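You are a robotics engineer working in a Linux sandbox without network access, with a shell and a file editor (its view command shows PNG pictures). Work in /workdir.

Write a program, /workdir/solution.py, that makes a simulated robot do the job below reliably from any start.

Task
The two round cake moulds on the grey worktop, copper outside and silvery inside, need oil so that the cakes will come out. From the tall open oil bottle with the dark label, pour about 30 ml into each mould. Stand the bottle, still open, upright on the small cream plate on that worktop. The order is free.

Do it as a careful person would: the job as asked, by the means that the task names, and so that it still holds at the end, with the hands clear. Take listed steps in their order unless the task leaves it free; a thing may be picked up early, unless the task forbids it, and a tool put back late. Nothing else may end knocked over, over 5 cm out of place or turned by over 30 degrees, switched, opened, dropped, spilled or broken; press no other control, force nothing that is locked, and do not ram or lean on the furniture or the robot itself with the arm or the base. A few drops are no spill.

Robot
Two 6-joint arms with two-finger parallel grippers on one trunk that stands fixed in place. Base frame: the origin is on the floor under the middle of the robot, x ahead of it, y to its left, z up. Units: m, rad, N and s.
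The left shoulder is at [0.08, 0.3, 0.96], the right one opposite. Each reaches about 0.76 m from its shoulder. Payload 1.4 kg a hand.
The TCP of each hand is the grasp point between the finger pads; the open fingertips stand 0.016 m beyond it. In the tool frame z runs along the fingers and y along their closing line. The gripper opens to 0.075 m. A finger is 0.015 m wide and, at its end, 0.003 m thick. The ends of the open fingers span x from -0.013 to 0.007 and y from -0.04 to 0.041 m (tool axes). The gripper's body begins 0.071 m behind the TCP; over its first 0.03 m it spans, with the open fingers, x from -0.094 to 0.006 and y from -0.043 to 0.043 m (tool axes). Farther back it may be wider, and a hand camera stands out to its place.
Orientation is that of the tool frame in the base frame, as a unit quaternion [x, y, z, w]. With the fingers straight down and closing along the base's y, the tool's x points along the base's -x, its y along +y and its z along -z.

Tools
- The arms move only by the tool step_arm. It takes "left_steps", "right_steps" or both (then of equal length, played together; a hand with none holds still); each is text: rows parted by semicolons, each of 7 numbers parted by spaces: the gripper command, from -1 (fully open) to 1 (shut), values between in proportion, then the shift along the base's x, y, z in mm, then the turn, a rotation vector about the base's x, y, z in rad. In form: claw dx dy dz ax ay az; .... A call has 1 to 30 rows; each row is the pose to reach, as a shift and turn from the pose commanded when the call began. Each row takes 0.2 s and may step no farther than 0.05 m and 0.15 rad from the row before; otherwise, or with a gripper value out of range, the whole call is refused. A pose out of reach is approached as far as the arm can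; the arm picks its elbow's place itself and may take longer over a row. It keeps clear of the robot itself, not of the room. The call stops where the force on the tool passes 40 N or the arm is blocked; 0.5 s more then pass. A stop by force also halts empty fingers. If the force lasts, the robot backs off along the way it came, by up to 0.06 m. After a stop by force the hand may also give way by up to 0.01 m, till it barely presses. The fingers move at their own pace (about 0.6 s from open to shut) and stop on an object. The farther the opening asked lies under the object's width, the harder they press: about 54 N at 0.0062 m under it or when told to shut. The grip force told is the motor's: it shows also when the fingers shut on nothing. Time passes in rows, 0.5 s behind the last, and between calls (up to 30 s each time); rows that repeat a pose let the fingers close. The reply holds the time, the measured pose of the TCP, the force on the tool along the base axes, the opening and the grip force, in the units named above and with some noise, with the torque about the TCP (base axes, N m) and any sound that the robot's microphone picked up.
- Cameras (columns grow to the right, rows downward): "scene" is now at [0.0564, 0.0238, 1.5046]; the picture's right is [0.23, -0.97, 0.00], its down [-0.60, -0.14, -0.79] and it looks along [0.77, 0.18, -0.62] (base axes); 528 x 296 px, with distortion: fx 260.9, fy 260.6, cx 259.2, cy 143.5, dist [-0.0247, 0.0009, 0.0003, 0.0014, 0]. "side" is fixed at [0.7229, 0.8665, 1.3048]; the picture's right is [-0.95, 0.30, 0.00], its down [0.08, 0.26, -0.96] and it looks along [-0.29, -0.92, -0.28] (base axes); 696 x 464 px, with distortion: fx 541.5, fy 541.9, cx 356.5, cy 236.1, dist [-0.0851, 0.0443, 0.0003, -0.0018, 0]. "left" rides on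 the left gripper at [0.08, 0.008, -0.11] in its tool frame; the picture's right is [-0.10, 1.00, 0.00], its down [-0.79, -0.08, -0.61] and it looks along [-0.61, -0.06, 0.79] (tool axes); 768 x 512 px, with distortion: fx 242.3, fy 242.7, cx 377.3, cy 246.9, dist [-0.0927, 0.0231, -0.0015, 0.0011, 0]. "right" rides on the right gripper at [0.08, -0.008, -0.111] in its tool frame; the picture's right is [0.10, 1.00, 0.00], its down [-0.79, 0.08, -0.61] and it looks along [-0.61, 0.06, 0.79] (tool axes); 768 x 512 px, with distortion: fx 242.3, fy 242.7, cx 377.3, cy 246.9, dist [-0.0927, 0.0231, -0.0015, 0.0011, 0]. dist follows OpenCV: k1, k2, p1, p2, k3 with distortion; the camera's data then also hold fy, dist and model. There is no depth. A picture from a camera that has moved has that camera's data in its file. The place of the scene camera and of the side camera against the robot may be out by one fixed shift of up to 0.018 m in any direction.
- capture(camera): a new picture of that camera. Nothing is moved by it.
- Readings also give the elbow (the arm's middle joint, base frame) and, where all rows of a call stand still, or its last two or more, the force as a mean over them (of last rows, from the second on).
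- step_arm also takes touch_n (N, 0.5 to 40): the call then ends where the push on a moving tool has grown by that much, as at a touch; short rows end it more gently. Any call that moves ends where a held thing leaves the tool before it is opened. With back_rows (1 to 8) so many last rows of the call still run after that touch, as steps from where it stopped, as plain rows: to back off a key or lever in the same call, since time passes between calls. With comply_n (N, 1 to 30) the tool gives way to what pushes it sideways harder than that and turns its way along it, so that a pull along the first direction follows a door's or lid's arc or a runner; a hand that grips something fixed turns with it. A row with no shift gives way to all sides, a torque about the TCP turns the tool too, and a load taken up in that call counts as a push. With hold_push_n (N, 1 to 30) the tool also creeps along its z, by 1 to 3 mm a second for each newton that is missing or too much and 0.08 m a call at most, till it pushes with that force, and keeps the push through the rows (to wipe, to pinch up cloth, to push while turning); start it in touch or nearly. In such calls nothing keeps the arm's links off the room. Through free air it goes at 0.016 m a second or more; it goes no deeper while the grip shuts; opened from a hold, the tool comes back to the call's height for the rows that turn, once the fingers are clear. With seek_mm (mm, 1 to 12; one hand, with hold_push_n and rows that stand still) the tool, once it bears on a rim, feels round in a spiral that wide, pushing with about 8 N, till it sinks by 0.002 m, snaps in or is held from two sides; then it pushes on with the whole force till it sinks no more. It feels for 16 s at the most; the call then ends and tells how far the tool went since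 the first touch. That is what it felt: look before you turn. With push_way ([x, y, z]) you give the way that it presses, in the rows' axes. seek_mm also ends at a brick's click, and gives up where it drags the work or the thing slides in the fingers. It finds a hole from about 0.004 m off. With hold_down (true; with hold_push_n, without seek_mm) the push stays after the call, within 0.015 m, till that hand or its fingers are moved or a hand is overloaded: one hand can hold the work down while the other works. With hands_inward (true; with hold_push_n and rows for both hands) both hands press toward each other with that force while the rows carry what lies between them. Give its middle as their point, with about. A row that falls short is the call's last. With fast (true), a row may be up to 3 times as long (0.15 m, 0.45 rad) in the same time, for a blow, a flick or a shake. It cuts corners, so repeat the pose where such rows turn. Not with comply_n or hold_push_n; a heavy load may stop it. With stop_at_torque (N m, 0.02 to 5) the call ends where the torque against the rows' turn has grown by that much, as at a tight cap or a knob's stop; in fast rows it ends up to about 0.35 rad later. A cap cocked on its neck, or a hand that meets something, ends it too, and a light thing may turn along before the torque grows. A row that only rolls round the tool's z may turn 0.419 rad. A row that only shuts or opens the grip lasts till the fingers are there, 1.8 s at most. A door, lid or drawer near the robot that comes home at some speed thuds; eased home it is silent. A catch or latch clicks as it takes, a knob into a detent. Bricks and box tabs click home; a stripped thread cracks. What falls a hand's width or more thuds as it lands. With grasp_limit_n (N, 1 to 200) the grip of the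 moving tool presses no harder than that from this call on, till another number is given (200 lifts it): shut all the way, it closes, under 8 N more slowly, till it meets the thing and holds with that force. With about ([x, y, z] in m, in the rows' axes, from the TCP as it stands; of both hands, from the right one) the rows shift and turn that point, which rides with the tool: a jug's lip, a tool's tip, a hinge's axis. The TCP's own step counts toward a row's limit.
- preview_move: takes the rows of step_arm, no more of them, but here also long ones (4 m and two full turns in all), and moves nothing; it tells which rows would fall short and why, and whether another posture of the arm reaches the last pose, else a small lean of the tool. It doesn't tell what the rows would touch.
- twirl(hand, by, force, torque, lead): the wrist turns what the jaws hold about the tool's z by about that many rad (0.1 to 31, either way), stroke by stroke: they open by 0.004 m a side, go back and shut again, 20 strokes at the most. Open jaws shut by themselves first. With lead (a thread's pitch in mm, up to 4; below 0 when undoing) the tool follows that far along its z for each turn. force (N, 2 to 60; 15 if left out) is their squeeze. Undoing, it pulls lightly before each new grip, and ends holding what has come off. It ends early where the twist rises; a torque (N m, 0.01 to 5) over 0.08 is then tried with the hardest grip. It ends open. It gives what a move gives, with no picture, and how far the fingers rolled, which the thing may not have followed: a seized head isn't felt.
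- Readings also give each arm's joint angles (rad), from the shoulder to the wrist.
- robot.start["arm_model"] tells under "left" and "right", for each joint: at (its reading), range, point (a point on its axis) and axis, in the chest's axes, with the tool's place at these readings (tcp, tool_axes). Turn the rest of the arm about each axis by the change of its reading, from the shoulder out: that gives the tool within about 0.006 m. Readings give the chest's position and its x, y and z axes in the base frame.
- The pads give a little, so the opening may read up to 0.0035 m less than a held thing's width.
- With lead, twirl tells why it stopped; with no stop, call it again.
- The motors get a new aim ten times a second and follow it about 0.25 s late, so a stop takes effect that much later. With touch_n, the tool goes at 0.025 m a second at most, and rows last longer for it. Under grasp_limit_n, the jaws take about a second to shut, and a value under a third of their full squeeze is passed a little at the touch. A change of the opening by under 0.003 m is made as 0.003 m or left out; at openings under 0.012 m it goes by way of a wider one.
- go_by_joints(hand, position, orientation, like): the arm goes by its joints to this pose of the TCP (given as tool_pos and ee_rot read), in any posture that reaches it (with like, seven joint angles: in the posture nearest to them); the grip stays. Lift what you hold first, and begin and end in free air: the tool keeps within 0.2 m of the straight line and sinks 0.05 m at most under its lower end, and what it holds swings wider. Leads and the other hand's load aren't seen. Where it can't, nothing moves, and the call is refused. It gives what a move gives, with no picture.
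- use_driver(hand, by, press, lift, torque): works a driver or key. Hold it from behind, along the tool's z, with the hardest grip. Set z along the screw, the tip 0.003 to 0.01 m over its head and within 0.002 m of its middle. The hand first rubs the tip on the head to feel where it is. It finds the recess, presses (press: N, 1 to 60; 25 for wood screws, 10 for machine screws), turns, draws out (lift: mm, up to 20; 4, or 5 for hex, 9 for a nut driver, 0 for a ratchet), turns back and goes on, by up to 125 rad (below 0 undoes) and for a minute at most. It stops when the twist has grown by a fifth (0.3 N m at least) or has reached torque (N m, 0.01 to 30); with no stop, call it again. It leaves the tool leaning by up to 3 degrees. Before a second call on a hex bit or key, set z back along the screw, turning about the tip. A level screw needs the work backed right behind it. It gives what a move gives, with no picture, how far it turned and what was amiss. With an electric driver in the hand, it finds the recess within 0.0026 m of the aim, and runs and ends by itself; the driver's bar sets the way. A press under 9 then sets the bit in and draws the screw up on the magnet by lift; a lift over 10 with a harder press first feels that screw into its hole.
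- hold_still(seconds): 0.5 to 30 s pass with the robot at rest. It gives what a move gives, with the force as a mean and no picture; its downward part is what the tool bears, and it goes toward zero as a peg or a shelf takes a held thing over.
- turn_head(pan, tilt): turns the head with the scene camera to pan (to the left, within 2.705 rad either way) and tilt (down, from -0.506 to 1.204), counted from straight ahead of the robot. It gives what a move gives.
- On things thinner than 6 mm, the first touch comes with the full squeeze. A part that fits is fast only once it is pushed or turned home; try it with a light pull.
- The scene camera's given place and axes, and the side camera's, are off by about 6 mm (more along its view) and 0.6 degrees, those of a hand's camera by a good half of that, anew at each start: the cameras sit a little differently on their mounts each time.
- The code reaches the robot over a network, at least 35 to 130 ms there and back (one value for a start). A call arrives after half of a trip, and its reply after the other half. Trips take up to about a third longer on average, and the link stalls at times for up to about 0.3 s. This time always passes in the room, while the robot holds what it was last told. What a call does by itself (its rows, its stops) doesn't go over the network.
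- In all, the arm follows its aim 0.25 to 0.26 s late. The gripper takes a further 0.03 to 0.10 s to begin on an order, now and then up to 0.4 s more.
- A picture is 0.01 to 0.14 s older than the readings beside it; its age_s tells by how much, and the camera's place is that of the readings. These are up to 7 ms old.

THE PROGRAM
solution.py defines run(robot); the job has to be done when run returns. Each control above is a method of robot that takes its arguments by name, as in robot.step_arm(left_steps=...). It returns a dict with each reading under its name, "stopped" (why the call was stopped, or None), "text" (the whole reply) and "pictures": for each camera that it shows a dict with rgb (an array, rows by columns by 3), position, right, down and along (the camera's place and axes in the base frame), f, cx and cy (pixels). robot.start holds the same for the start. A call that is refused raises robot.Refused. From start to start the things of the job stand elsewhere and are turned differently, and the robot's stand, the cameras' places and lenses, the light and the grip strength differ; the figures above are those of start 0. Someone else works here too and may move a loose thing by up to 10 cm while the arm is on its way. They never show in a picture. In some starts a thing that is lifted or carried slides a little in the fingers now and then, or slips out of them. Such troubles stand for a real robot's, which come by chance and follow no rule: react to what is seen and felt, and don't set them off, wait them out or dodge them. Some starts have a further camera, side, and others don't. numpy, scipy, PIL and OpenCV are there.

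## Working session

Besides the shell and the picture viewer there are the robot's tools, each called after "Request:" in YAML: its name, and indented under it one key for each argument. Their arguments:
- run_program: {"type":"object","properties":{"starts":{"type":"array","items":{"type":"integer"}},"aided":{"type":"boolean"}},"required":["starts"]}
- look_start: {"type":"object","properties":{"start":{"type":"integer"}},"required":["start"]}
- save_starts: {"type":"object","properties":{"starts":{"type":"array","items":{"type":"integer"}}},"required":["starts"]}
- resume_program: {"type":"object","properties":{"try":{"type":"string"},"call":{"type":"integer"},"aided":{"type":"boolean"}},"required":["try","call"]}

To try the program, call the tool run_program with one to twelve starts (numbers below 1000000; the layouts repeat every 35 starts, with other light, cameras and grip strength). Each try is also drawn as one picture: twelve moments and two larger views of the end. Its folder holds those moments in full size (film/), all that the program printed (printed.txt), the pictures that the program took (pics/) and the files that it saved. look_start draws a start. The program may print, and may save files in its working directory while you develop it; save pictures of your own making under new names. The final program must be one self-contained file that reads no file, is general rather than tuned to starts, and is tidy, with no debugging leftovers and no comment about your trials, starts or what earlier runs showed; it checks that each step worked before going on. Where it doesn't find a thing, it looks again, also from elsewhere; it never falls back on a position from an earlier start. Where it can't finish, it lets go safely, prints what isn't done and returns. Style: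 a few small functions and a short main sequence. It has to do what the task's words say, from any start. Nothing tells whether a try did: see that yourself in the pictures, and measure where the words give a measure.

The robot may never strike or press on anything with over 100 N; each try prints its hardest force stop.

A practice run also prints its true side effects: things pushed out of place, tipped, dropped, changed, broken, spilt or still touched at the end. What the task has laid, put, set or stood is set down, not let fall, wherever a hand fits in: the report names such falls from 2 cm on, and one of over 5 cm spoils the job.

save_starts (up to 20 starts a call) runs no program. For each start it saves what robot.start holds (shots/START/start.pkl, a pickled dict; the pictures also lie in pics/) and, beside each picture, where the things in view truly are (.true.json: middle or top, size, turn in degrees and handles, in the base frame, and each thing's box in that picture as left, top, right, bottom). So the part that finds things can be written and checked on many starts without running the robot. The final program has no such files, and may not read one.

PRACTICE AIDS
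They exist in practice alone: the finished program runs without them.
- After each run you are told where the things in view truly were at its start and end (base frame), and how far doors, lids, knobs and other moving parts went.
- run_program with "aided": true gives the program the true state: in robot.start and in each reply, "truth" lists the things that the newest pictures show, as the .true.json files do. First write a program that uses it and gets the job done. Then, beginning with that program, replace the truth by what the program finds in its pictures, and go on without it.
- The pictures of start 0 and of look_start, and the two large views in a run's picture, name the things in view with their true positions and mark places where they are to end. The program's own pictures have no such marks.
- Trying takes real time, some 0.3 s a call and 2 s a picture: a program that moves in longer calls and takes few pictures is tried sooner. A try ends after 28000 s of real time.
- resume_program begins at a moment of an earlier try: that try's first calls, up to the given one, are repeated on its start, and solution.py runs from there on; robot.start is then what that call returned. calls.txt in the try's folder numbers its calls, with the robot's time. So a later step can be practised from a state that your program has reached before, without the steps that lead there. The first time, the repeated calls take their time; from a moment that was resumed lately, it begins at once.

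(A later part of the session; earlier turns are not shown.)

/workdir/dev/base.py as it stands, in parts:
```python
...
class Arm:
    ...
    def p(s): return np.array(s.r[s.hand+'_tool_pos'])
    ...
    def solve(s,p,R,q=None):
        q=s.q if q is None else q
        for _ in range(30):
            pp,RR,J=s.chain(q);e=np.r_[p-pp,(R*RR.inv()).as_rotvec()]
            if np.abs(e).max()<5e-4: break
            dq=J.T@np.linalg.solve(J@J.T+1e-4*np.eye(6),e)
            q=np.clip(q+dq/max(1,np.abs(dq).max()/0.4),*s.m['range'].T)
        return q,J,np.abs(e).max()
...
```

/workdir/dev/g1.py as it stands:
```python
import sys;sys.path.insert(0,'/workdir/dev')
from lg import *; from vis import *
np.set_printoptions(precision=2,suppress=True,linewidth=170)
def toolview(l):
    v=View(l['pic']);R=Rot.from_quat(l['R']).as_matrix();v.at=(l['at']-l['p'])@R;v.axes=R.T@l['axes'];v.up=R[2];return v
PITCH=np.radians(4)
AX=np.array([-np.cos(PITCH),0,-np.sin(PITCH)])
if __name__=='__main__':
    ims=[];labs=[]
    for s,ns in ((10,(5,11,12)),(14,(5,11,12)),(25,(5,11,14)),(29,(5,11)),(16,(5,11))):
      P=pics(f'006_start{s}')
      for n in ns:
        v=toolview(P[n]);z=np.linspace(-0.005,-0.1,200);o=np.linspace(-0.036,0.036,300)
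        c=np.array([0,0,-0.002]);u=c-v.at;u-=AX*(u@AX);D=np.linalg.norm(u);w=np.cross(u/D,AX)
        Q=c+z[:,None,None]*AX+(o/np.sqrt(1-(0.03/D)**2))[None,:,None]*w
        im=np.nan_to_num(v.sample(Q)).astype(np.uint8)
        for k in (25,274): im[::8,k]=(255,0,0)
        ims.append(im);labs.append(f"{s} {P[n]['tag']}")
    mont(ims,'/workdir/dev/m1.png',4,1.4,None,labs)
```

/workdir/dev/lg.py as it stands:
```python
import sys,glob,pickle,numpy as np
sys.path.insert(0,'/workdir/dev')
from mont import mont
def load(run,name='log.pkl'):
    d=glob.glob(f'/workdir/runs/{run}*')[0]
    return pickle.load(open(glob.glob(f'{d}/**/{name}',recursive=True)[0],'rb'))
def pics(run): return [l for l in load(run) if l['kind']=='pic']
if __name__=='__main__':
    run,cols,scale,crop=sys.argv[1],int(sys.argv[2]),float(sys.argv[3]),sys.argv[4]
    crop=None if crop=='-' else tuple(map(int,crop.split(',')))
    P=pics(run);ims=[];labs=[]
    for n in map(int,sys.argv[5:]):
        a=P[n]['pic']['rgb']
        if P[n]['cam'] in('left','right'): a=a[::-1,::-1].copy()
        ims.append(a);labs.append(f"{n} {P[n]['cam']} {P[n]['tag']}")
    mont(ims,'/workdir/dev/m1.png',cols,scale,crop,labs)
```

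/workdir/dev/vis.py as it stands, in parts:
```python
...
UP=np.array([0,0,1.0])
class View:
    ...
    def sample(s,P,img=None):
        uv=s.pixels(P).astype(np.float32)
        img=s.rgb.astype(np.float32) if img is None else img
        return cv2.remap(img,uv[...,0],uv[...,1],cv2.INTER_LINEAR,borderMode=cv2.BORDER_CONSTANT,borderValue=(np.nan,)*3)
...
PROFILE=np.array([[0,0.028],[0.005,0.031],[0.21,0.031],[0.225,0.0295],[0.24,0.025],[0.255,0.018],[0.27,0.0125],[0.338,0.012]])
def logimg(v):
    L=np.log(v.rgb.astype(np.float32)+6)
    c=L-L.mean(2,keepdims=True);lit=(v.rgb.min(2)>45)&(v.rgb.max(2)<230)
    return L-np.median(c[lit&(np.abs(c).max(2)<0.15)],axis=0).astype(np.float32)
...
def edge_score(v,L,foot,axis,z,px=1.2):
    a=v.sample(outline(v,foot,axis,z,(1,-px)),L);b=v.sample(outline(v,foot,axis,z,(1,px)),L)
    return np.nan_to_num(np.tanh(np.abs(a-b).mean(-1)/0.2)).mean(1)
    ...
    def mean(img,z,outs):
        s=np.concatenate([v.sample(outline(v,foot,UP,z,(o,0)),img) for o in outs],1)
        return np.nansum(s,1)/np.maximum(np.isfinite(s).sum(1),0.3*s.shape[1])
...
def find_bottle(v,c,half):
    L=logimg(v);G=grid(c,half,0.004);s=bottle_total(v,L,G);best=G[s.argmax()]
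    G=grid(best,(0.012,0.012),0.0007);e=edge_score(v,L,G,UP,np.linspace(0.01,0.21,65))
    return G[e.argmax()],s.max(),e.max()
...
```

```bash
cd /workdir/dev; cat > held.py <<'E'
from vis import *
from scipy.ndimage import maximum_filter1d
RB,RI=0.031,0.029
LABEL=np.array([0.053,0.187]);WRAP=np.radians(100)
def unit(a): return a/np.linalg.norm(a,axis=-1,keepdims=True)
def facing(v,foot,axis):
    u=v.at-foot;u=u-axis*(u@axis);return unit(u),np.cross(axis,unit(u)),np.linalg.norm(u)
def wall(v,foot,axis,a,z,r=RB):
    u,w,_=facing(v,foot,axis);a,z=np.broadcast_arrays(a,z)
    return foot+r*(np.cos(a)[...,None]*u+np.sin(a)[...,None]*w)+z[...,None]*axis
def opposite(D,a):
    dx,dy=RB*np.cos(a)-D,RB*np.sin(a);t=(D*D-RB*RB)/(dx*dx+dy*dy)
    return np.arctan2(t*dy,D+t*dx),t
def fit_sides(v,L,foot,axis,z0,z1,reach=0.006,skew=20,pull=0.0):
    u,w,D=facing(v,foot,axis);w=w/np.sqrt(1-(RB/D)**2);px=D/v.K[0,0]/4
    n=int(reach/px);k=np.arange(-n,n+60);z=np.linspace(z0,z1,60);t=np.linspace(-0.5,0.5,60);slopes=np.arange(-skew,skew+1)
    normals=[];sc=[]
    for side in(-1,1):
        S=v.sample(foot+z[:,None,None]*axis+side*(RB+px*np.arange(-n-15,n+75))[:,None]*w,L)
        G=np.nan_to_num(np.tanh(np.abs(S[:,6:]-S[:,:-6]).mean(-1)/0.15))
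        Hh=np.array([G[np.arange(60)[:,None],k+n+12+np.rint(m*t).astype(int)[:,None]].mean(0) for m in slopes])
        beyond=maximum_filter1d(Hh,41,axis=1)[:,30:2*n+30]
        Hh=cv2.blur(Hh,(3,1));Hh=Hh[:,:2*n]-0.5*Hh[:,9:2*n+9]-0.5*beyond
        Hh=Hh-pull*(np.abs(k[:2*n])+np.abs(slopes)[:,None])*px/0.001
        m,i=np.unravel_index(Hh.argmax(),Hh.shape);sc.append(Hh.max())
        ends=foot+z[[0,-1],None]*axis+side*(RB+px*(k[i]+slopes[m]*t[[0,-1]]))[:,None]*w-v.at
        normals.append(unit(np.cross(*ends)))
    a=unit(np.cross(*normals));a*=np.sign(a@axis)
    c=v.at+np.linalg.solve(np.array([*normals,a]),[RB*np.sign(m@(foot-v.at)) for m in normals]+[a@(foot-v.at)])
    return c,a,min(sc)
def label_turn(v,L,foot):
    D=facing(v,foot,UP)[2];h=(v.at-foot)[2]
    a,z=[x.ravel() for x in np.meshgrid(np.linspace(-1.1,1.1,31),np.arange(0.13,0.215,0.002))]
    grey=v.sample(wall(v,foot,UP,a,z)[None],L)[0].mean(1);af,t=opposite(D,a)
    dark=np.tanh((np.nanpercentile(grey,[8,92]).mean()-grey)/0.3)
    phis=np.radians(np.arange(0,360,5));covers=lambda a:np.cos(a-phis[:,None])>np.cos(WRAP)
    shifts=np.arange(-0.016,0.016,0.001)
    S=np.array([((covers(a)&(z<top))|(covers(af)&(h+t*(z-h)<top)))@np.nan_to_num(dark) for top in LABEL[1]+shifts])/len(a)
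    i,k=np.unravel_index(S.argmax(),S.shape)
    return phis[k],shifts[i],S.max()
def label_edge(v,L,foot,axis,phi,z,sign=1):
    D=facing(v,foot,axis)[2];px=sign*D/v.K[0,0]
    a=phi+np.linspace(-WRAP,WRAP,100)*0.95;wt=np.cos(a)-RB/D
    far=-wt*(wt<0)*(np.cos(opposite(D,a)[0]-phi)<np.cos(WRAP));near=wt*(wt>0)
    use_near=near.sum()>0.5*far.sum()
    wt=near if use_near else far
    f=lambda k:v.sample(wall(v,foot,axis,a,(z+k*px)[:,None]),L)
    below=f(-4)
    if not use_near: wt=wt*np.clip(1.2-np.nan_to_num(below[...,0]-below[...,2])/0.5,0.2,1)
    step=np.tanh((f(-0.8)-f(0.8))[...,0]/1.0)+0.5*np.tanh((below-f(4))[...,0]/1.0)
    return (np.nan_to_num(step)*wt).sum(-1)/(near if use_near else far).sum()
def oil_score(v,L,foot,axis,up,levels):
    C=np.tanh(np.clip(L[...,0]-L[...,2],0,None)/0.8)
    a=np.linspace(-1.05,1.05,90);rim=wall(v,foot,axis,a,0,RI+0.0007)-foot
    P=foot+rim+(levels[:,None]-rim@up/(axis@up))[...,None]*axis
    u=facing(v,foot,axis)[0];d=unit(up-u*(up@u))
    f=lambda k:np.nan_to_num(v.sample(P-k*d,C)-v.sample(P+k*d,C))
    return (f(0.0004)+0.5*f(0.001)).mean(1),P
E
cat > g4.py <<'E'
from g1 import *;from held import *
H=0.127
def wview(l):
    v=View(l['pic']);v.at=l['at'];v.axes=l['axes'];return v
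def gauge(l,phi,st,dbg=None):
    v=toolview(l);L=logimg(v)
    foot,ax,sc=fit_sides(v,L,st['foot'],st['ax'],H-0.09,H-0.008,pull=st['pull'])
    z=LABEL[0]+np.arange(-0.025,0.015,0.00005);e=label_edge(v,L,foot,ax,phi,z);s2=z[e.argmax()]-LABEL[0];e2=e[np.abs(z-z[e.argmax()])>0.003].max()
    if 'g' in l['tag']: st.update(foot=foot,ax=ax,pull=0.03)
    foot=foot+s2*ax
    lv=np.arange(0.0,0.1,0.0001);o,P=oil_score(v,L,foot,ax,v.up,lv);k=o.argmax()
    second=o[np.abs(lv-lv[k])>0.004].max()
    tcp=foot+ax*((-foot)@ax)
    return '%-9s sc %.2f y %4.1f z %5.1f roll %4.1f pit %3.1f s %5.2f e %.2f/%.2f V %5.1f o %.2f/%.2f'%(l['tag'],sc,tcp[1]*1e3,tcp[2]*1e3,np.degrees(ax[1]),np.degrees(np.arctan2(-ax[2],-ax[0])),s2*1e3,e.max(),e2,lv[k]*np.pi*RI**2*1e6,o[k],second)
if __name__=='__main__':
  for s in sys.argv[1:]:
    P=pics(f'006_start{s}')
    for n in (2,3):
        v=wview(P[n]);L=logimg(v);b=[t for t in P[n]['truth'] if t['name']=='oil bottle'][0];f=np.r_[b['centre'][:2],0.89]
        c=find_bottle(v,f,(0.02,0.02))[0];phi,sh,sc=label_turn(v,L,c)
        u=facing(v,f,UP)[0];tr=(b['yaw']-90-np.degrees(np.arctan2(u[1],u[0])))%360
        print('start',s,'phi %.0f true %.0f shift %.0f %.2f'%(np.degrees(phi),tr,sh*1e3,sc))
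    st=dict(foot=np.array([0,0,-0.005])-H*AX,ax=AX,pull=0.01)
    for l in P[5:]:
        if l['cam']=='right' and l['tag'][:2] not in('90','po','pr','li') and l['tag']!='g0 0 0': print(gauge(l,phi,st))
E
python g4.py 10 14 25 29 16 8
```

```text
start 10 phi 155 true 152 shift 5 0.28
start 10 phi 205 true 150 shift 9 0.30
shut      sc 0.58 y -0.4 z  -7.9 roll  0.2 pit 3.5 s  8.50 e 0.40/0.09 V 129.7 o 0.49/0.08
g0 35 0   sc 0.34 y  0.6 z  -9.7 roll  0.2 pit 3.6 s  3.35 e 0.43/0.07 V 150.1 o 0.48/0.05
g0 50 -5  sc 0.58 y  0.4 z -10.8 roll  0.1 pit 5.5 s  2.35 e 0.49/0.07 V 156.1 o 0.17/0.04
g0 50 5   sc 0.33 y  0.2 z -10.3 roll  0.3 pit 6.9 s  1.75 e 0.46/0.04 V 153.8 o 0.11/0.04
g0 50 0   sc 0.31 y  0.3 z -10.4 roll -0.1 pit 4.9 s  2.70 e 0.48/0.06 V 153.2 o 0.22/0.05
g1 50 0   sc 0.34 y  0.3 z -10.4 roll -0.2 pit 5.1 s  2.55 e 0.55/0.05 V 137.9 o 0.18/0.04
g1 35 0   sc 0.32 y  0.4 z -10.0 roll  0.2 pit 4.4 s  3.00 e 0.49/0.08 V 136.1 o 0.32/0.04
g1 20 0   sc 0.30 y  0.2 z -10.2 roll  0.0 pit 4.6 s  2.75 e 0.31/0.21 V 135.8 o 0.45/0.08
g2 50 0   sc 0.23 y  0.4 z -13.7 roll -0.2 pit 3.5 s  0.20 e 0.60/0.06 V 113.6 o 0.18/0.04
g2 35 0   sc 0.34 y  0.5 z -14.1 roll -0.2 pit 3.5 s  0.30 e 0.51/0.16 V 112.3 o 0.19/0.04
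g2 20 0   sc 0.35 y  0.2 z -13.7 roll -0.1 pit 3.2 s  0.30 e 0.63/0.11 V 111.8 o 0.41/0.05
start 14 phi 75 true 71 shift 6 0.13
start 14 phi 70 true 69 shift 6 0.04
shut      sc 0.51 y -1.0 z  -2.5 roll -0.7 pit 3.3 s  1.10 e 0.62/0.01 V 141.1 o 0.52/0.11
g0 35 0   sc 0.60 y  0.0 z  -7.0 roll  0.6 pit 7.1 s -9.65 e 0.72/0.36 V 149.3 o 0.30/0.05
g0 50 -5  sc 0.54 y  0.3 z  -5.9 roll  0.3 pit 5.8 s -10.10 e 0.99/0.37 V 150.3 o 0.19/0.07
g0 50 5   sc 0.52 y  0.1 z  -5.7 roll  0.2 pit 5.5 s -10.20 e 0.90/0.40 V 151.4 o 0.17/0.03
g0 50 0   sc 0.60 y  0.4 z  -5.7 roll  0.2 pit 5.5 s -9.90 e 0.75/0.39 V 150.6 o 0.19/0.03
g1 50 0   sc 0.61 y  0.2 z  -5.5 roll  0.2 pit 5.5 s -10.05 e 0.84/0.40 V 150.6 o 0.18/0.04
g1 35 0   sc 0.55 y  0.2 z  -5.1 roll  0.1 pit 5.1 s -10.40 e 0.80/0.38 V 152.4 o 0.28/0.03
g1 20 0   sc 0.70 y -0.1 z  -5.9 roll  0.1 pit 6.0 s 13.75 e 0.33/0.18 V  88.0 o 0.31/0.11
g2 50 0   sc 0.62 y -0.1 z  -6.3 roll  0.1 pit 6.0 s -9.55 e 0.85/0.38 V 116.3 o 0.25/0.03
g2 35 0   sc 0.57 y -0.1 z  -5.5 roll  0.0 pit 5.5 s -10.05 e 0.89/0.38 V 116.8 o 0.32/0.02
g2 20 0   sc 0.70 y  0.1 z  -5.7 roll  0.1 pit 6.0 s -9.80 e 0.47/0.33 V 116.0 o 0.38/0.03
start 25 phi 260 true 260 shift -1 0.26
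start 25 phi 260 true 261 shift 0 0.17
shut      sc 0.47 y  0.4 z   1.0 roll  0.2 pit 5.0 s -2.15 e 1.30/0.24 V 123.4 o 0.49/0.14
g0 35 0   sc 0.52 y -0.4 z   3.4 roll -0.1 pit 3.3 s -1.75 e 1.04/0.06 V 125.8 o 0.20/0.07
g0 50 -5  sc 0.58 y -0.6 z   2.6 roll -0.1 pit 3.7 s -1.05 e 1.15/0.06 V 125.5 o 0.10/0.05
g0 50 5   sc 0.63 y -0.5 z   2.3 roll -0.2 pit 4.0 s -1.25 e 1.12/0.05 V 124.2 o 0.11/0.04
g0 50 0   sc 0.64 y -0.5 z   2.3 roll -0.2 pit 4.0 s -1.20 e 1.13/0.05 V 125.5 o 0.12/0.04
g1 50 0   sc 0.62 y -0.9 z   2.6 roll -0.2 pit 4.0 s -0.95 e 1.18/0.07 V 125.2 o 0.10/0.03
g1 35 0   sc 0.63 y -0.6 z   2.4 roll -0.1 pit 3.7 s -1.30 e 1.01/0.08 V 125.2 o 0.17/0.07
g1 20 0   sc 0.75 y -0.3 z   2.1 roll  0.0 pit 4.0 s -1.65 e 1.15/0.04 V 124.7 o 0.41/0.10
g2 50 0   sc 0.64 y -0.7 z   2.3 roll  0.0 pit 4.0 s -0.75 e 1.13/0.07 V 108.3 o 0.19/0.04
g2 35 0   sc 0.59 y -0.2 z   2.6 roll  0.0 pit 4.0 s -1.30 e 1.00/0.08 V 107.5 o 0.34/0.02
g2 20 0   sc 0.77 y -0.1 z   2.6 roll  0.0 pit 4.0 s -1.60 e 1.19/0.09 V 107.5 o 0.58/0.03
start 29 phi 310 true 183 shift -4 0.18
start 29 phi 55 true 187 shift -16 0.14
shut      sc 0.32 y -0.1 z -10.9 roll  0.1 pit 7.8 s -3.65 e 0.10/0.02 V 204.0 o 0.18/0.09
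g0 35 0   sc 0.44 y  0.4 z -11.0 roll -0.2 pit 5.0 s  7.05 e 0.57/0.55 V 166.2 o 0.27/0.08
g0 50 -5  sc 0.42 y  0.6 z -10.4 roll  0.1 pit 4.3 s  6.50 e 0.89/0.08 V 167.2 o 0.33/0.03
g0 50 5   sc 0.45 y  0.8 z -10.9 roll  0.1 pit 4.3 s  6.60 e 0.57/0.25 V 178.3 o 0.14/0.07
g0 50 0   sc 0.46 y  0.9 z -10.0 roll  0.4 pit 4.1 s  6.00 e 0.79/0.12 V 166.5 o 0.30/0.05
start 16 phi 45 true 347 shift 12 0.17
start 16 phi 300 true 348 shift 14 0.29
shut      sc 0.66 y  1.8 z -14.0 roll -0.1 pit 4.9 s  8.20 e 0.59/0.11 V 126.6 o 0.47/0.11
g0 35 0   sc 0.60 y -0.3 z  -5.4 roll -0.4 pit 5.4 s  9.00 e 1.06/0.17 V 124.4 o 0.42/0.10
g0 50 -5  sc 0.51 y -0.4 z  -6.2 roll -0.3 pit 5.7 s  3.50 e 1.16/0.10 V 125.0 o 0.15/0.07
g0 50 5   sc 0.56 y -0.5 z  -6.6 roll -0.5 pit 6.1 s  3.65 e 1.05/0.09 V 123.6 o 0.10/0.10
g0 50 0   sc 0.50 y -0.3 z  -6.1 roll -0.3 pit 5.5 s  3.30 e 1.17/0.06 V 123.9 o 0.11/0.04
start 8 phi 310 true 42 shift 14 0.13
start 8 phi 290 true 39 shift 10 0.09
shut      sc 0.38 y  0.6 z -10.0 roll -0.6 pit 3.5 s  9.20 e 0.45/0.05 V 141.4 o 0.39/0.09
g0 35 0   sc 0.43 y  0.4 z -10.9 roll -1.1 pit 2.6 s  5.80 e 0.27/0.04 V 112.3 o 0.01/0.01
g0 50 -5  sc 0.54 y  0.6 z -11.4 roll -0.9 pit 3.0 s  6.05 e 0.27/0.04 V 115.5 o 0.01/0.01
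g0 50 5   sc 0.41 y  0.5 z -11.7 roll -1.0 pit 2.2 s  5.30 e 0.27/0.04 V 141.1 o 0.02/0.01
g0 50 0   sc 0.55 y  0.6 z -11.9 roll -0.8 pit 3.4 s  6.10 e 0.27/0.03 V 129.2 o 0.02/0.00
g1 50 0   sc 0.53 y  0.6 z -11.9 roll -0.8 pit 3.4 s  6.05 e 0.28/0.04 V 140.6 o 0.02/0.01
g1 35 0   sc 0.38 y  0.7 z -11.5 roll -0.8 pit 3.1 s  5.85 e 0.29/0.04 V 116.0 o 0.02/0.01
g1 20 0   sc 0.42 y  0.5 z -12.2 roll -0.8 pit 3.1 s  6.00 e 0.26/0.03 V  89.6 o 0.01/0.01
g2 50 0   sc 0.52 y  0.7 z -11.7 roll -0.8 pit 3.1 s  6.25 e 0.29/0.04 V 138.4 o 0.02/0.01
g2 35 0   sc 0.42 y  0.7 z -11.2 roll -0.7 pit 2.8 s  5.85 e 0.28/0.05 V 116.3 o 0.01/0.01
g2 20 0   sc 0.41 y  0.4 z -12.2 roll -0.9 pit 3.4 s  5.85 e 0.26/0.02 V  91.9 o 0.01/0.01
```

```bash
cd /workdir/dev; python - <<'E'
s=open('held.py').read()
i=s.index('def label_turn');j=s.index('def oil_score')
s=s[:i]+'''ACROSS=np.arcsin(np.linspace(-0.88,0.88,48))
def label_steps(v,L,foot,axis,z):
    """(near/far wall, height, column): how much lighter it is below than above, and how amber below"""
    D=facing(v,foot,axis)[2];px=D/v.K[0,0];a=np.r_[ACROSS,opposite(D,ACROSS)[0]]
    f=lambda k:v.sample(wall(v,foot,axis,a,z[:,None]+k*px),L)
    below=f(-3)
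    step=0.6*np.tanh((f(-0.8)-f(0.8))[...,0]/0.7)+0.4*np.tanh((below-f(3))[...,0]/0.7)
    return np.nan_to_num(step),np.nan_to_num(below[...,0]-below[...,2])
def label_cover(D,phi):
    near,far=(np.cos(a-np.asarray(phi)[...,None])>np.cos(WRAP) for a in(ACROSS,opposite(D,ACROSS)[0]))
    return np.concatenate([near,far&~near],-1)/len(ACROSS)
def fit_standing(v,L,foot,reach=0.025):
    u,w,D=facing(v,foot,UP);phis=np.radians(np.arange(0,360,5));s=np.arange(-0.022,0.022,0.0005);best=(-9,)
    for d in np.arange(-reach,reach,0.001):
        f=foot+d*u;both=label_steps(v,L,f,UP,LABEL[0]+s)[0]-label_steps(v,L,f,UP,LABEL[1]+s)[0]
        S=(both-0.5)@label_cover(D-d,phis).T;i,k=np.unravel_index(S.argmax(),S.shape)
        best=max(best,(S.max(),d,s[i],phis[k]))
    sc,d,s,phi=best
    G=foot+d*u+s*UP+np.arange(-0.005,0.005,0.0002)[:,None]*w
    e=edge_score(v,L,G,UP,np.linspace(0.02,0.26,65))
    return G[e.argmax()],phi,sc,e.max()
def label_edge(v,L,foot,axis,phi,z):
    wt=label_cover(facing(v,foot,axis)[2],phi);far=np.arange(len(wt))>=len(ACROSS)
    step,amber=label_steps(v,L,foot,axis,z)
    if wt[~far].sum()>0.5*wt[far].sum(): return step[:,~far]@wt[~far]/wt[~far].sum()
    return (step*np.clip(1.2-amber/0.5,0.3,1))[:,far]@wt[far]/wt[far].sum()
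'''+s[j:]
open('held.py','w').write(s)
s=open('g4.py').read()
s=s.replace("phi,sh,sc=label_turn(v,L,c)","c2,phi,sc,e=fit_standing(v,L,c)").replace("shift %.0f %.2f'%(np.degrees(phi),tr,sh*1e3,sc))","%.2f %.2f'%(np.degrees(phi),tr,sc,e),(c-f)[:2]*1e3,(c2-f)*1e3)")
s=s.replace("and l['tag']!='g0 0 0'","and l['tag'] in('shut','g0 35 0','g0 50 0','g1 50 0','g1 35 0','g2 50 0','g2 35 0')")
open('g4.py','w').write(s)
E
time python g4.py 10 14 25 29 16 8
```

```text
start 10 phi 160 true 152 1.06 0.82 [6.9 2.7] [6.9 2.7 5. ]
start 10 phi 155 true 150 0.87 0.81 [13.  2.] [ 6.36 -0.21  6.  ]
shut      sc 0.58 y -0.4 z  -7.9 roll  0.2 pit 3.5 s  8.50 e 0.37/0.12 V 129.7 o 0.49/0.08
g0 35 0   sc 0.34 y  0.6 z  -9.7 roll  0.2 pit 3.6 s  3.25 e 0.38/0.05 V 150.3 o 0.48/0.05
g0 50 0   sc 0.37 y  0.4 z -10.2 roll -0.0 pit 4.6 s  2.95 e 0.44/0.05 V 153.0 o 0.23/0.05
g1 50 0   sc 0.33 y  0.3 z  -9.8 roll -0.2 pit 4.6 s  2.90 e 0.48/0.06 V 137.1 o 0.18/0.04
g1 35 0   sc 0.32 y  0.3 z  -9.7 roll  0.0 pit 4.1 s  3.25 e 0.43/0.06 V 136.1 o 0.31/0.05
g2 50 0   sc 0.23 y  0.3 z -13.6 roll -0.3 pit 3.3 s  0.45 e 0.53/0.06 V 113.6 o 0.18/0.04
g2 35 0   sc 0.34 y  0.5 z -13.7 roll -0.2 pit 3.1 s  0.70 e 0.46/0.13 V 111.8 o 0.19/0.04
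start 14 phi 75 true 71 0.61 0.75 [4.8 3.4] [-3.56 -0.03  1.5 ]
start 14 phi 70 true 69 0.69 0.73 [4.6 1.3] [-1.81 -1.57  2.  ]
shut      sc 0.51 y -1.0 z  -2.5 roll -0.7 pit 3.3 s  1.05 e 0.54/0.01 V 141.1 o 0.52/0.11
g0 35 0   sc 0.60 y  0.0 z  -7.0 roll  0.6 pit 7.1 s -9.70 e 0.58/0.27 V 149.3 o 0.31/0.05
g0 50 0   sc 0.58 y  0.4 z  -6.0 roll  0.3 pit 5.9 s -9.75 e 0.53/0.29 V 150.1 o 0.19/0.03
g1 50 0   sc 0.60 y  0.3 z  -5.7 roll  0.3 pit 5.9 s -9.90 e 0.61/0.30 V 150.1 o 0.18/0.04
g1 35 0   sc 0.56 y  0.3 z  -5.3 roll  0.2 pit 5.4 s -10.30 e 0.62/0.32 V 152.2 o 0.27/0.03
g2 50 0   sc 0.61 y -0.0 z  -6.0 roll  0.2 pit 5.7 s -9.60 e 0.60/0.29 V 116.3 o 0.25/0.03
g2 35 0   sc 0.58 y  0.1 z  -5.0 roll  0.1 pit 5.2 s -10.20 e 0.69/0.31 V 117.3 o 0.32/0.02
start 25 phi 260 true 260 0.78 0.87 [-2.2 -0.8] [-0.22 -0.53 -1.  ]
start 25 phi 260 true 261 0.78 0.92 [ 3.2 -1.5] [ 0.22 -1.84 -1.5 ]
shut      sc 0.47 y  0.4 z   1.0 roll  0.2 pit 5.0 s -2.15 e 0.95/0.25 V 123.4 o 0.49/0.14
g0 35 0   sc 0.52 y -0.4 z   3.4 roll -0.1 pit 3.3 s -1.75 e 0.80/0.06 V 125.8 o 0.20/0.07
g0 50 0   sc 0.64 y -0.4 z   3.2 roll -0.1 pit 3.3 s -1.50 e 0.84/0.05 V 126.6 o 0.12/0.04
g1 50 0   sc 0.62 y -0.8 z   3.0 roll -0.1 pit 3.3 s -1.25 e 0.88/0.06 V 125.5 o 0.10/0.03
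g1 35 0   sc 0.64 y -0.6 z   2.4 roll -0.1 pit 3.7 s -1.35 e 0.77/0.06 V 125.5 o 0.17/0.07
g2 50 0   sc 0.65 y -0.7 z   2.6 roll -0.1 pit 3.7 s -1.00 e 0.86/0.07 V 109.4 o 0.19/0.03
g2 35 0   sc 0.59 y -0.2 z   2.6 roll  0.0 pit 4.0 s -1.30 e 0.78/0.06 V 107.5 o 0.34/0.02
start 29 phi 165 true 183 0.82 0.79 [3.8 0.6] [12.67  2.13 21.5 ]
start 29 phi 165 true 187 0.27 0.78 [-10.7   0.6] [-3.74  1.35 16.  ]
shut      sc 0.32 y -0.1 z -10.9 roll  0.1 pit 7.8 s -13.35 e 0.05/0.02 V 229.6 o 0.18/0.09
g0 35 0   sc 0.44 y  0.4 z -11.0 roll -0.2 pit 5.0 s  7.65 e 0.34/0.08 V 164.6 o 0.27/0.08
g0 50 0   sc 0.48 y  0.9 z -10.0 roll  0.4 pit 4.1 s  7.35 e 0.41/0.05 V 162.8 o 0.30/0.05
start 16 phi 0 true 347 0.99 0.90 [-7.7  2. ] [-11.63   1.21  10.  ]
start 16 phi 315 true 348 0.85 0.94 [ 1.  -1.5] [-9.14 -0.9  10.5 ]
shut      sc 0.66 y  1.8 z -14.0 roll -0.1 pit 4.9 s  8.15 e 0.45/0.09 V 126.6 o 0.47/0.11
g0 35 0   sc 0.60 y -0.3 z  -5.4 roll -0.4 pit 5.4 s  9.00 e 0.79/0.12 V 124.4 o 0.42/0.10
g0 50 0   sc 0.50 y -0.3 z  -6.4 roll -0.3 pit 5.7 s  3.40 e 0.80/0.06 V 124.4 o 0.11/0.04
start 8 phi 320 true 42 0.61 0.76 [18.9  0.6] [-5.13 -0.37  9.  ]
start 8 phi 40 true 39 0.67 0.75 [-4.2 -3.9] [-6.09 -4.78  9.5 ]
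shut      sc 0.38 y  0.6 z -10.0 roll -0.6 pit 3.5 s  9.20 e 0.40/0.06 V 141.4 o 0.39/0.09
g0 35 0   sc 0.43 y  0.4 z -10.9 roll -1.1 pit 2.6 s  5.90 e 0.15/0.03 V 112.0 o 0.01/0.01
g0 50 0   sc 0.57 y  0.5 z -11.6 roll -0.9 pit 3.0 s  6.00 e 0.15/0.03 V 129.7 o 0.02/0.00
g1 50 0   sc 0.53 y  0.5 z -11.6 roll -0.9 pit 3.0 s  6.00 e 0.16/0.03 V 141.1 o 0.02/0.01
g1 35 0   sc 0.38 y  0.7 z -11.4 roll -0.9 pit 3.0 s  5.85 e 0.16/0.03 V 116.3 o 0.02/0.01
g2 50 0   sc 0.52 y  0.7 z -11.6 roll -0.9 pit 3.0 s  6.30 e 0.16/0.03 V 138.4 o 0.02/0.01
g2 35 0   sc 0.42 y  0.7 z -11.1 roll -0.7 pit 2.6 s  5.70 e 0.16/0.04 V 116.8 o 0.01/0.01
real	0m35.136s
user	0m44.489s
sys	0m0.851s
```

```bash
cd /workdir/dev; grep -h TILT ../runs/006_start{10,14,25}/printed.txt; cat > cap.py <<'E'
from held import *
def capacity(tilt):
    z=np.arange(0.0005,0.338,0.001);r=np.interp(z,*PROFILE.T)-0.002
    t=np.radians(tilt)
    depth=(0.338-z)*np.cos(t)/np.sin(t)-r[-1]
    x=np.clip(depth/r,-1,1)
    return 1e3*np.sum(r*r*(np.arccos(-x)+x*np.sqrt(1-x*x)))
if __name__=='__main__': print([(t,round(capacity(t))) for t in range(86,103)])
E
python cap.py; cat > lay.py <<'E'
import json,glob,numpy as np
def layout(s):
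    T=[]
    for f in glob.glob(f'/workdir/shots/{s}/**/*.true.json',recursive=True):
        d=json.load(open(f));T+=d if isinstance(d,list) else d['things']
    g=lambda n:sorted({tuple(t['centre'][:2]) for t in T if t['name']==n},key=lambda p:p[1])
    dr=g('cutlery drawer');sh=np.array(dr[0])-[0.656,0.342] if dr else np.array(g('utensil drawer')[0])-[0.656,-0.061]
    return dict(b=np.array(g('oil bottle')[0]),m=np.array(g('copper cake mould')),p=np.array(g('dessert plate')[0]),sh=sh)
if __name__=='__main__':
    for s in range(35):
        l=layout(s);f=lambda a:' '.join('%6.3f'%x for x in np.ravel(a))
        print('%2d'%s,'sh',f(l['sh']),'b',f(l['b']-l['sh']),'m',f(l['m']-l['sh']),'p',f(l['p']-l['sh']))
E
python lay.py
```

```text
TILT 93.64423248452634
TILT 94.82649926767556
TILT 92.62667549349786
TILT 95.00581625593942
TILT 93.5524457437355
TILT 95.14078873276542
[(86, 393), (87, 340), (88, 286), (89, 232), (90, 180), (91, 131), (92, 87), (93, 50), (94, 26), (95, 13), (96, 6), (97, 2), (98, 0), (99, 0), (100, 0), (101, 0), (102, 0)]
 0 sh  0.000  0.000 b  0.660  0.017 m  0.570  0.150  0.590  0.330 p  0.563 -0.149
 1 sh  0.000 -0.200 b  0.630  0.010 m  0.548  0.146  0.590  0.330 p  0.570 -0.143
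 2 sh  0.000 -0.200 b  0.590  0.011 m  0.570  0.150  0.590  0.330 p  0.566 -0.164
 3 sh  0.000  0.000 b  0.630  0.010 m  0.570  0.150  0.590  0.330 p  0.546 -0.164
 4 sh  0.000 -0.100 b  0.630  0.010 m  0.570  0.150  0.590  0.330 p  0.523 -0.151
 5 sh  0.100 -0.100 b  0.616  0.015 m  0.562  0.145  0.590  0.330 p  0.516 -0.171
 6 sh  0.000 -0.150 b  0.602  0.014 m  0.570  0.150  0.590  0.330 p  0.535 -0.173
 7 sh  0.100 -0.100 b  0.630  0.010 m  0.570  0.150  0.590  0.330 p  0.564 -0.163
 8 sh  0.050 -0.150 b  0.708 -0.039 m  0.570  0.150  0.590  0.330 p  0.550 -0.123
 9 sh  0.050 -0.150 b  0.630  0.010 m  0.570  0.150  0.590  0.330 p  0.560 -0.130
10 sh  0.000 -0.050 b  0.577  0.018 m  0.570  0.150  0.595  0.334 p  0.561 -0.140
11 sh  0.100 -0.100 b  0.669  0.008 m  0.570  0.150  0.590  0.330 p  0.521 -0.102
12 sh  0.000 -0.050 b  0.630  0.010 m  0.605  0.141  0.590  0.330 p  0.559 -0.163
13 sh  0.100 -0.100 b  0.597  0.013 m  0.570  0.150  0.600  0.335 p  0.561 -0.170
14 sh  0.000  0.000 b  0.589 -0.005 m  0.570  0.150  0.590  0.330 p  0.552 -0.163
15 sh  0.050 -0.200 b  0.644  0.011 m  0.570  0.150  0.590  0.330 p  0.533 -0.168
16 sh  0.100 -0.200 b  0.607  0.003 m  0.528  0.157  0.602  0.334 p  0.555 -0.172
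17 sh  0.000 -0.100 b  0.630  0.010 m  0.570  0.150  0.590  0.330 p  0.557 -0.165
18 sh  0.000 -0.150 b  0.655  0.013 m  0.570  0.150  0.590  0.330 p  0.589 -0.159
19 sh  0.000 -0.050 b  0.698 -0.034 m  0.549  0.146  0.596  0.339 p  0.526 -0.155
20 sh  0.100 -0.150 b  0.614  0.017 m  0.570  0.150  0.590  0.330 p  0.536 -0.157
21 sh  0.100 -0.150 b  0.585  0.014 m  0.570  0.150  0.590  0.330 p  0.566 -0.166
22 sh  0.000 -0.100 b  0.657  0.008 m  0.570  0.150  0.590  0.330 p  0.585 -0.144
23 sh  0.050 -0.200 b  0.630  0.010 m  0.570  0.150  0.590  0.330 p  0.532 -0.161
24 sh  0.050 -0.150 b  0.630  0.010 m  0.570  0.150  0.590  0.330 p  0.564 -0.149
25 sh  0.000 -0.200 b  0.583 -0.008 m  0.570  0.150  0.590  0.330 p  0.545 -0.168
26 sh  0.000 -0.050 b  0.630  0.010 m  0.570  0.150  0.614  0.337 p  0.555 -0.168
27 sh  0.050 -0.100 b  0.569  0.014 m  0.570  0.150  0.590  0.330 p  0.547 -0.146
28 sh  0.000 -0.100 b  0.646  0.012 m  0.608  0.145  0.590  0.330 p  0.577 -0.170
29 sh  0.000 -0.150 b  0.710 -0.054 m  0.570  0.150  0.590  0.330 p  0.554 -0.175
30 sh  0.000 -0.150 b  0.630  0.010 m  0.570  0.150  0.590  0.330 p  0.532 -0.176
31 sh  0.000 -0.050 b  0.630  0.010 m  0.535  0.148  0.590  0.330 p  0.550 -0.168
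32 sh  0.050  0.000 b  0.653  0.009 m  0.570  0.150  0.590  0.330 p  0.538 -0.173
33 sh  0.000 -0.150 b  0.663  0.014 m  0.570  0.150  0.590  0.330 p  0.571 -0.156
34 sh  0.000 -0.150 b  0.673  0.004 m  0.570  0.150  0.590  0.330 p  0.521 -0.107
```

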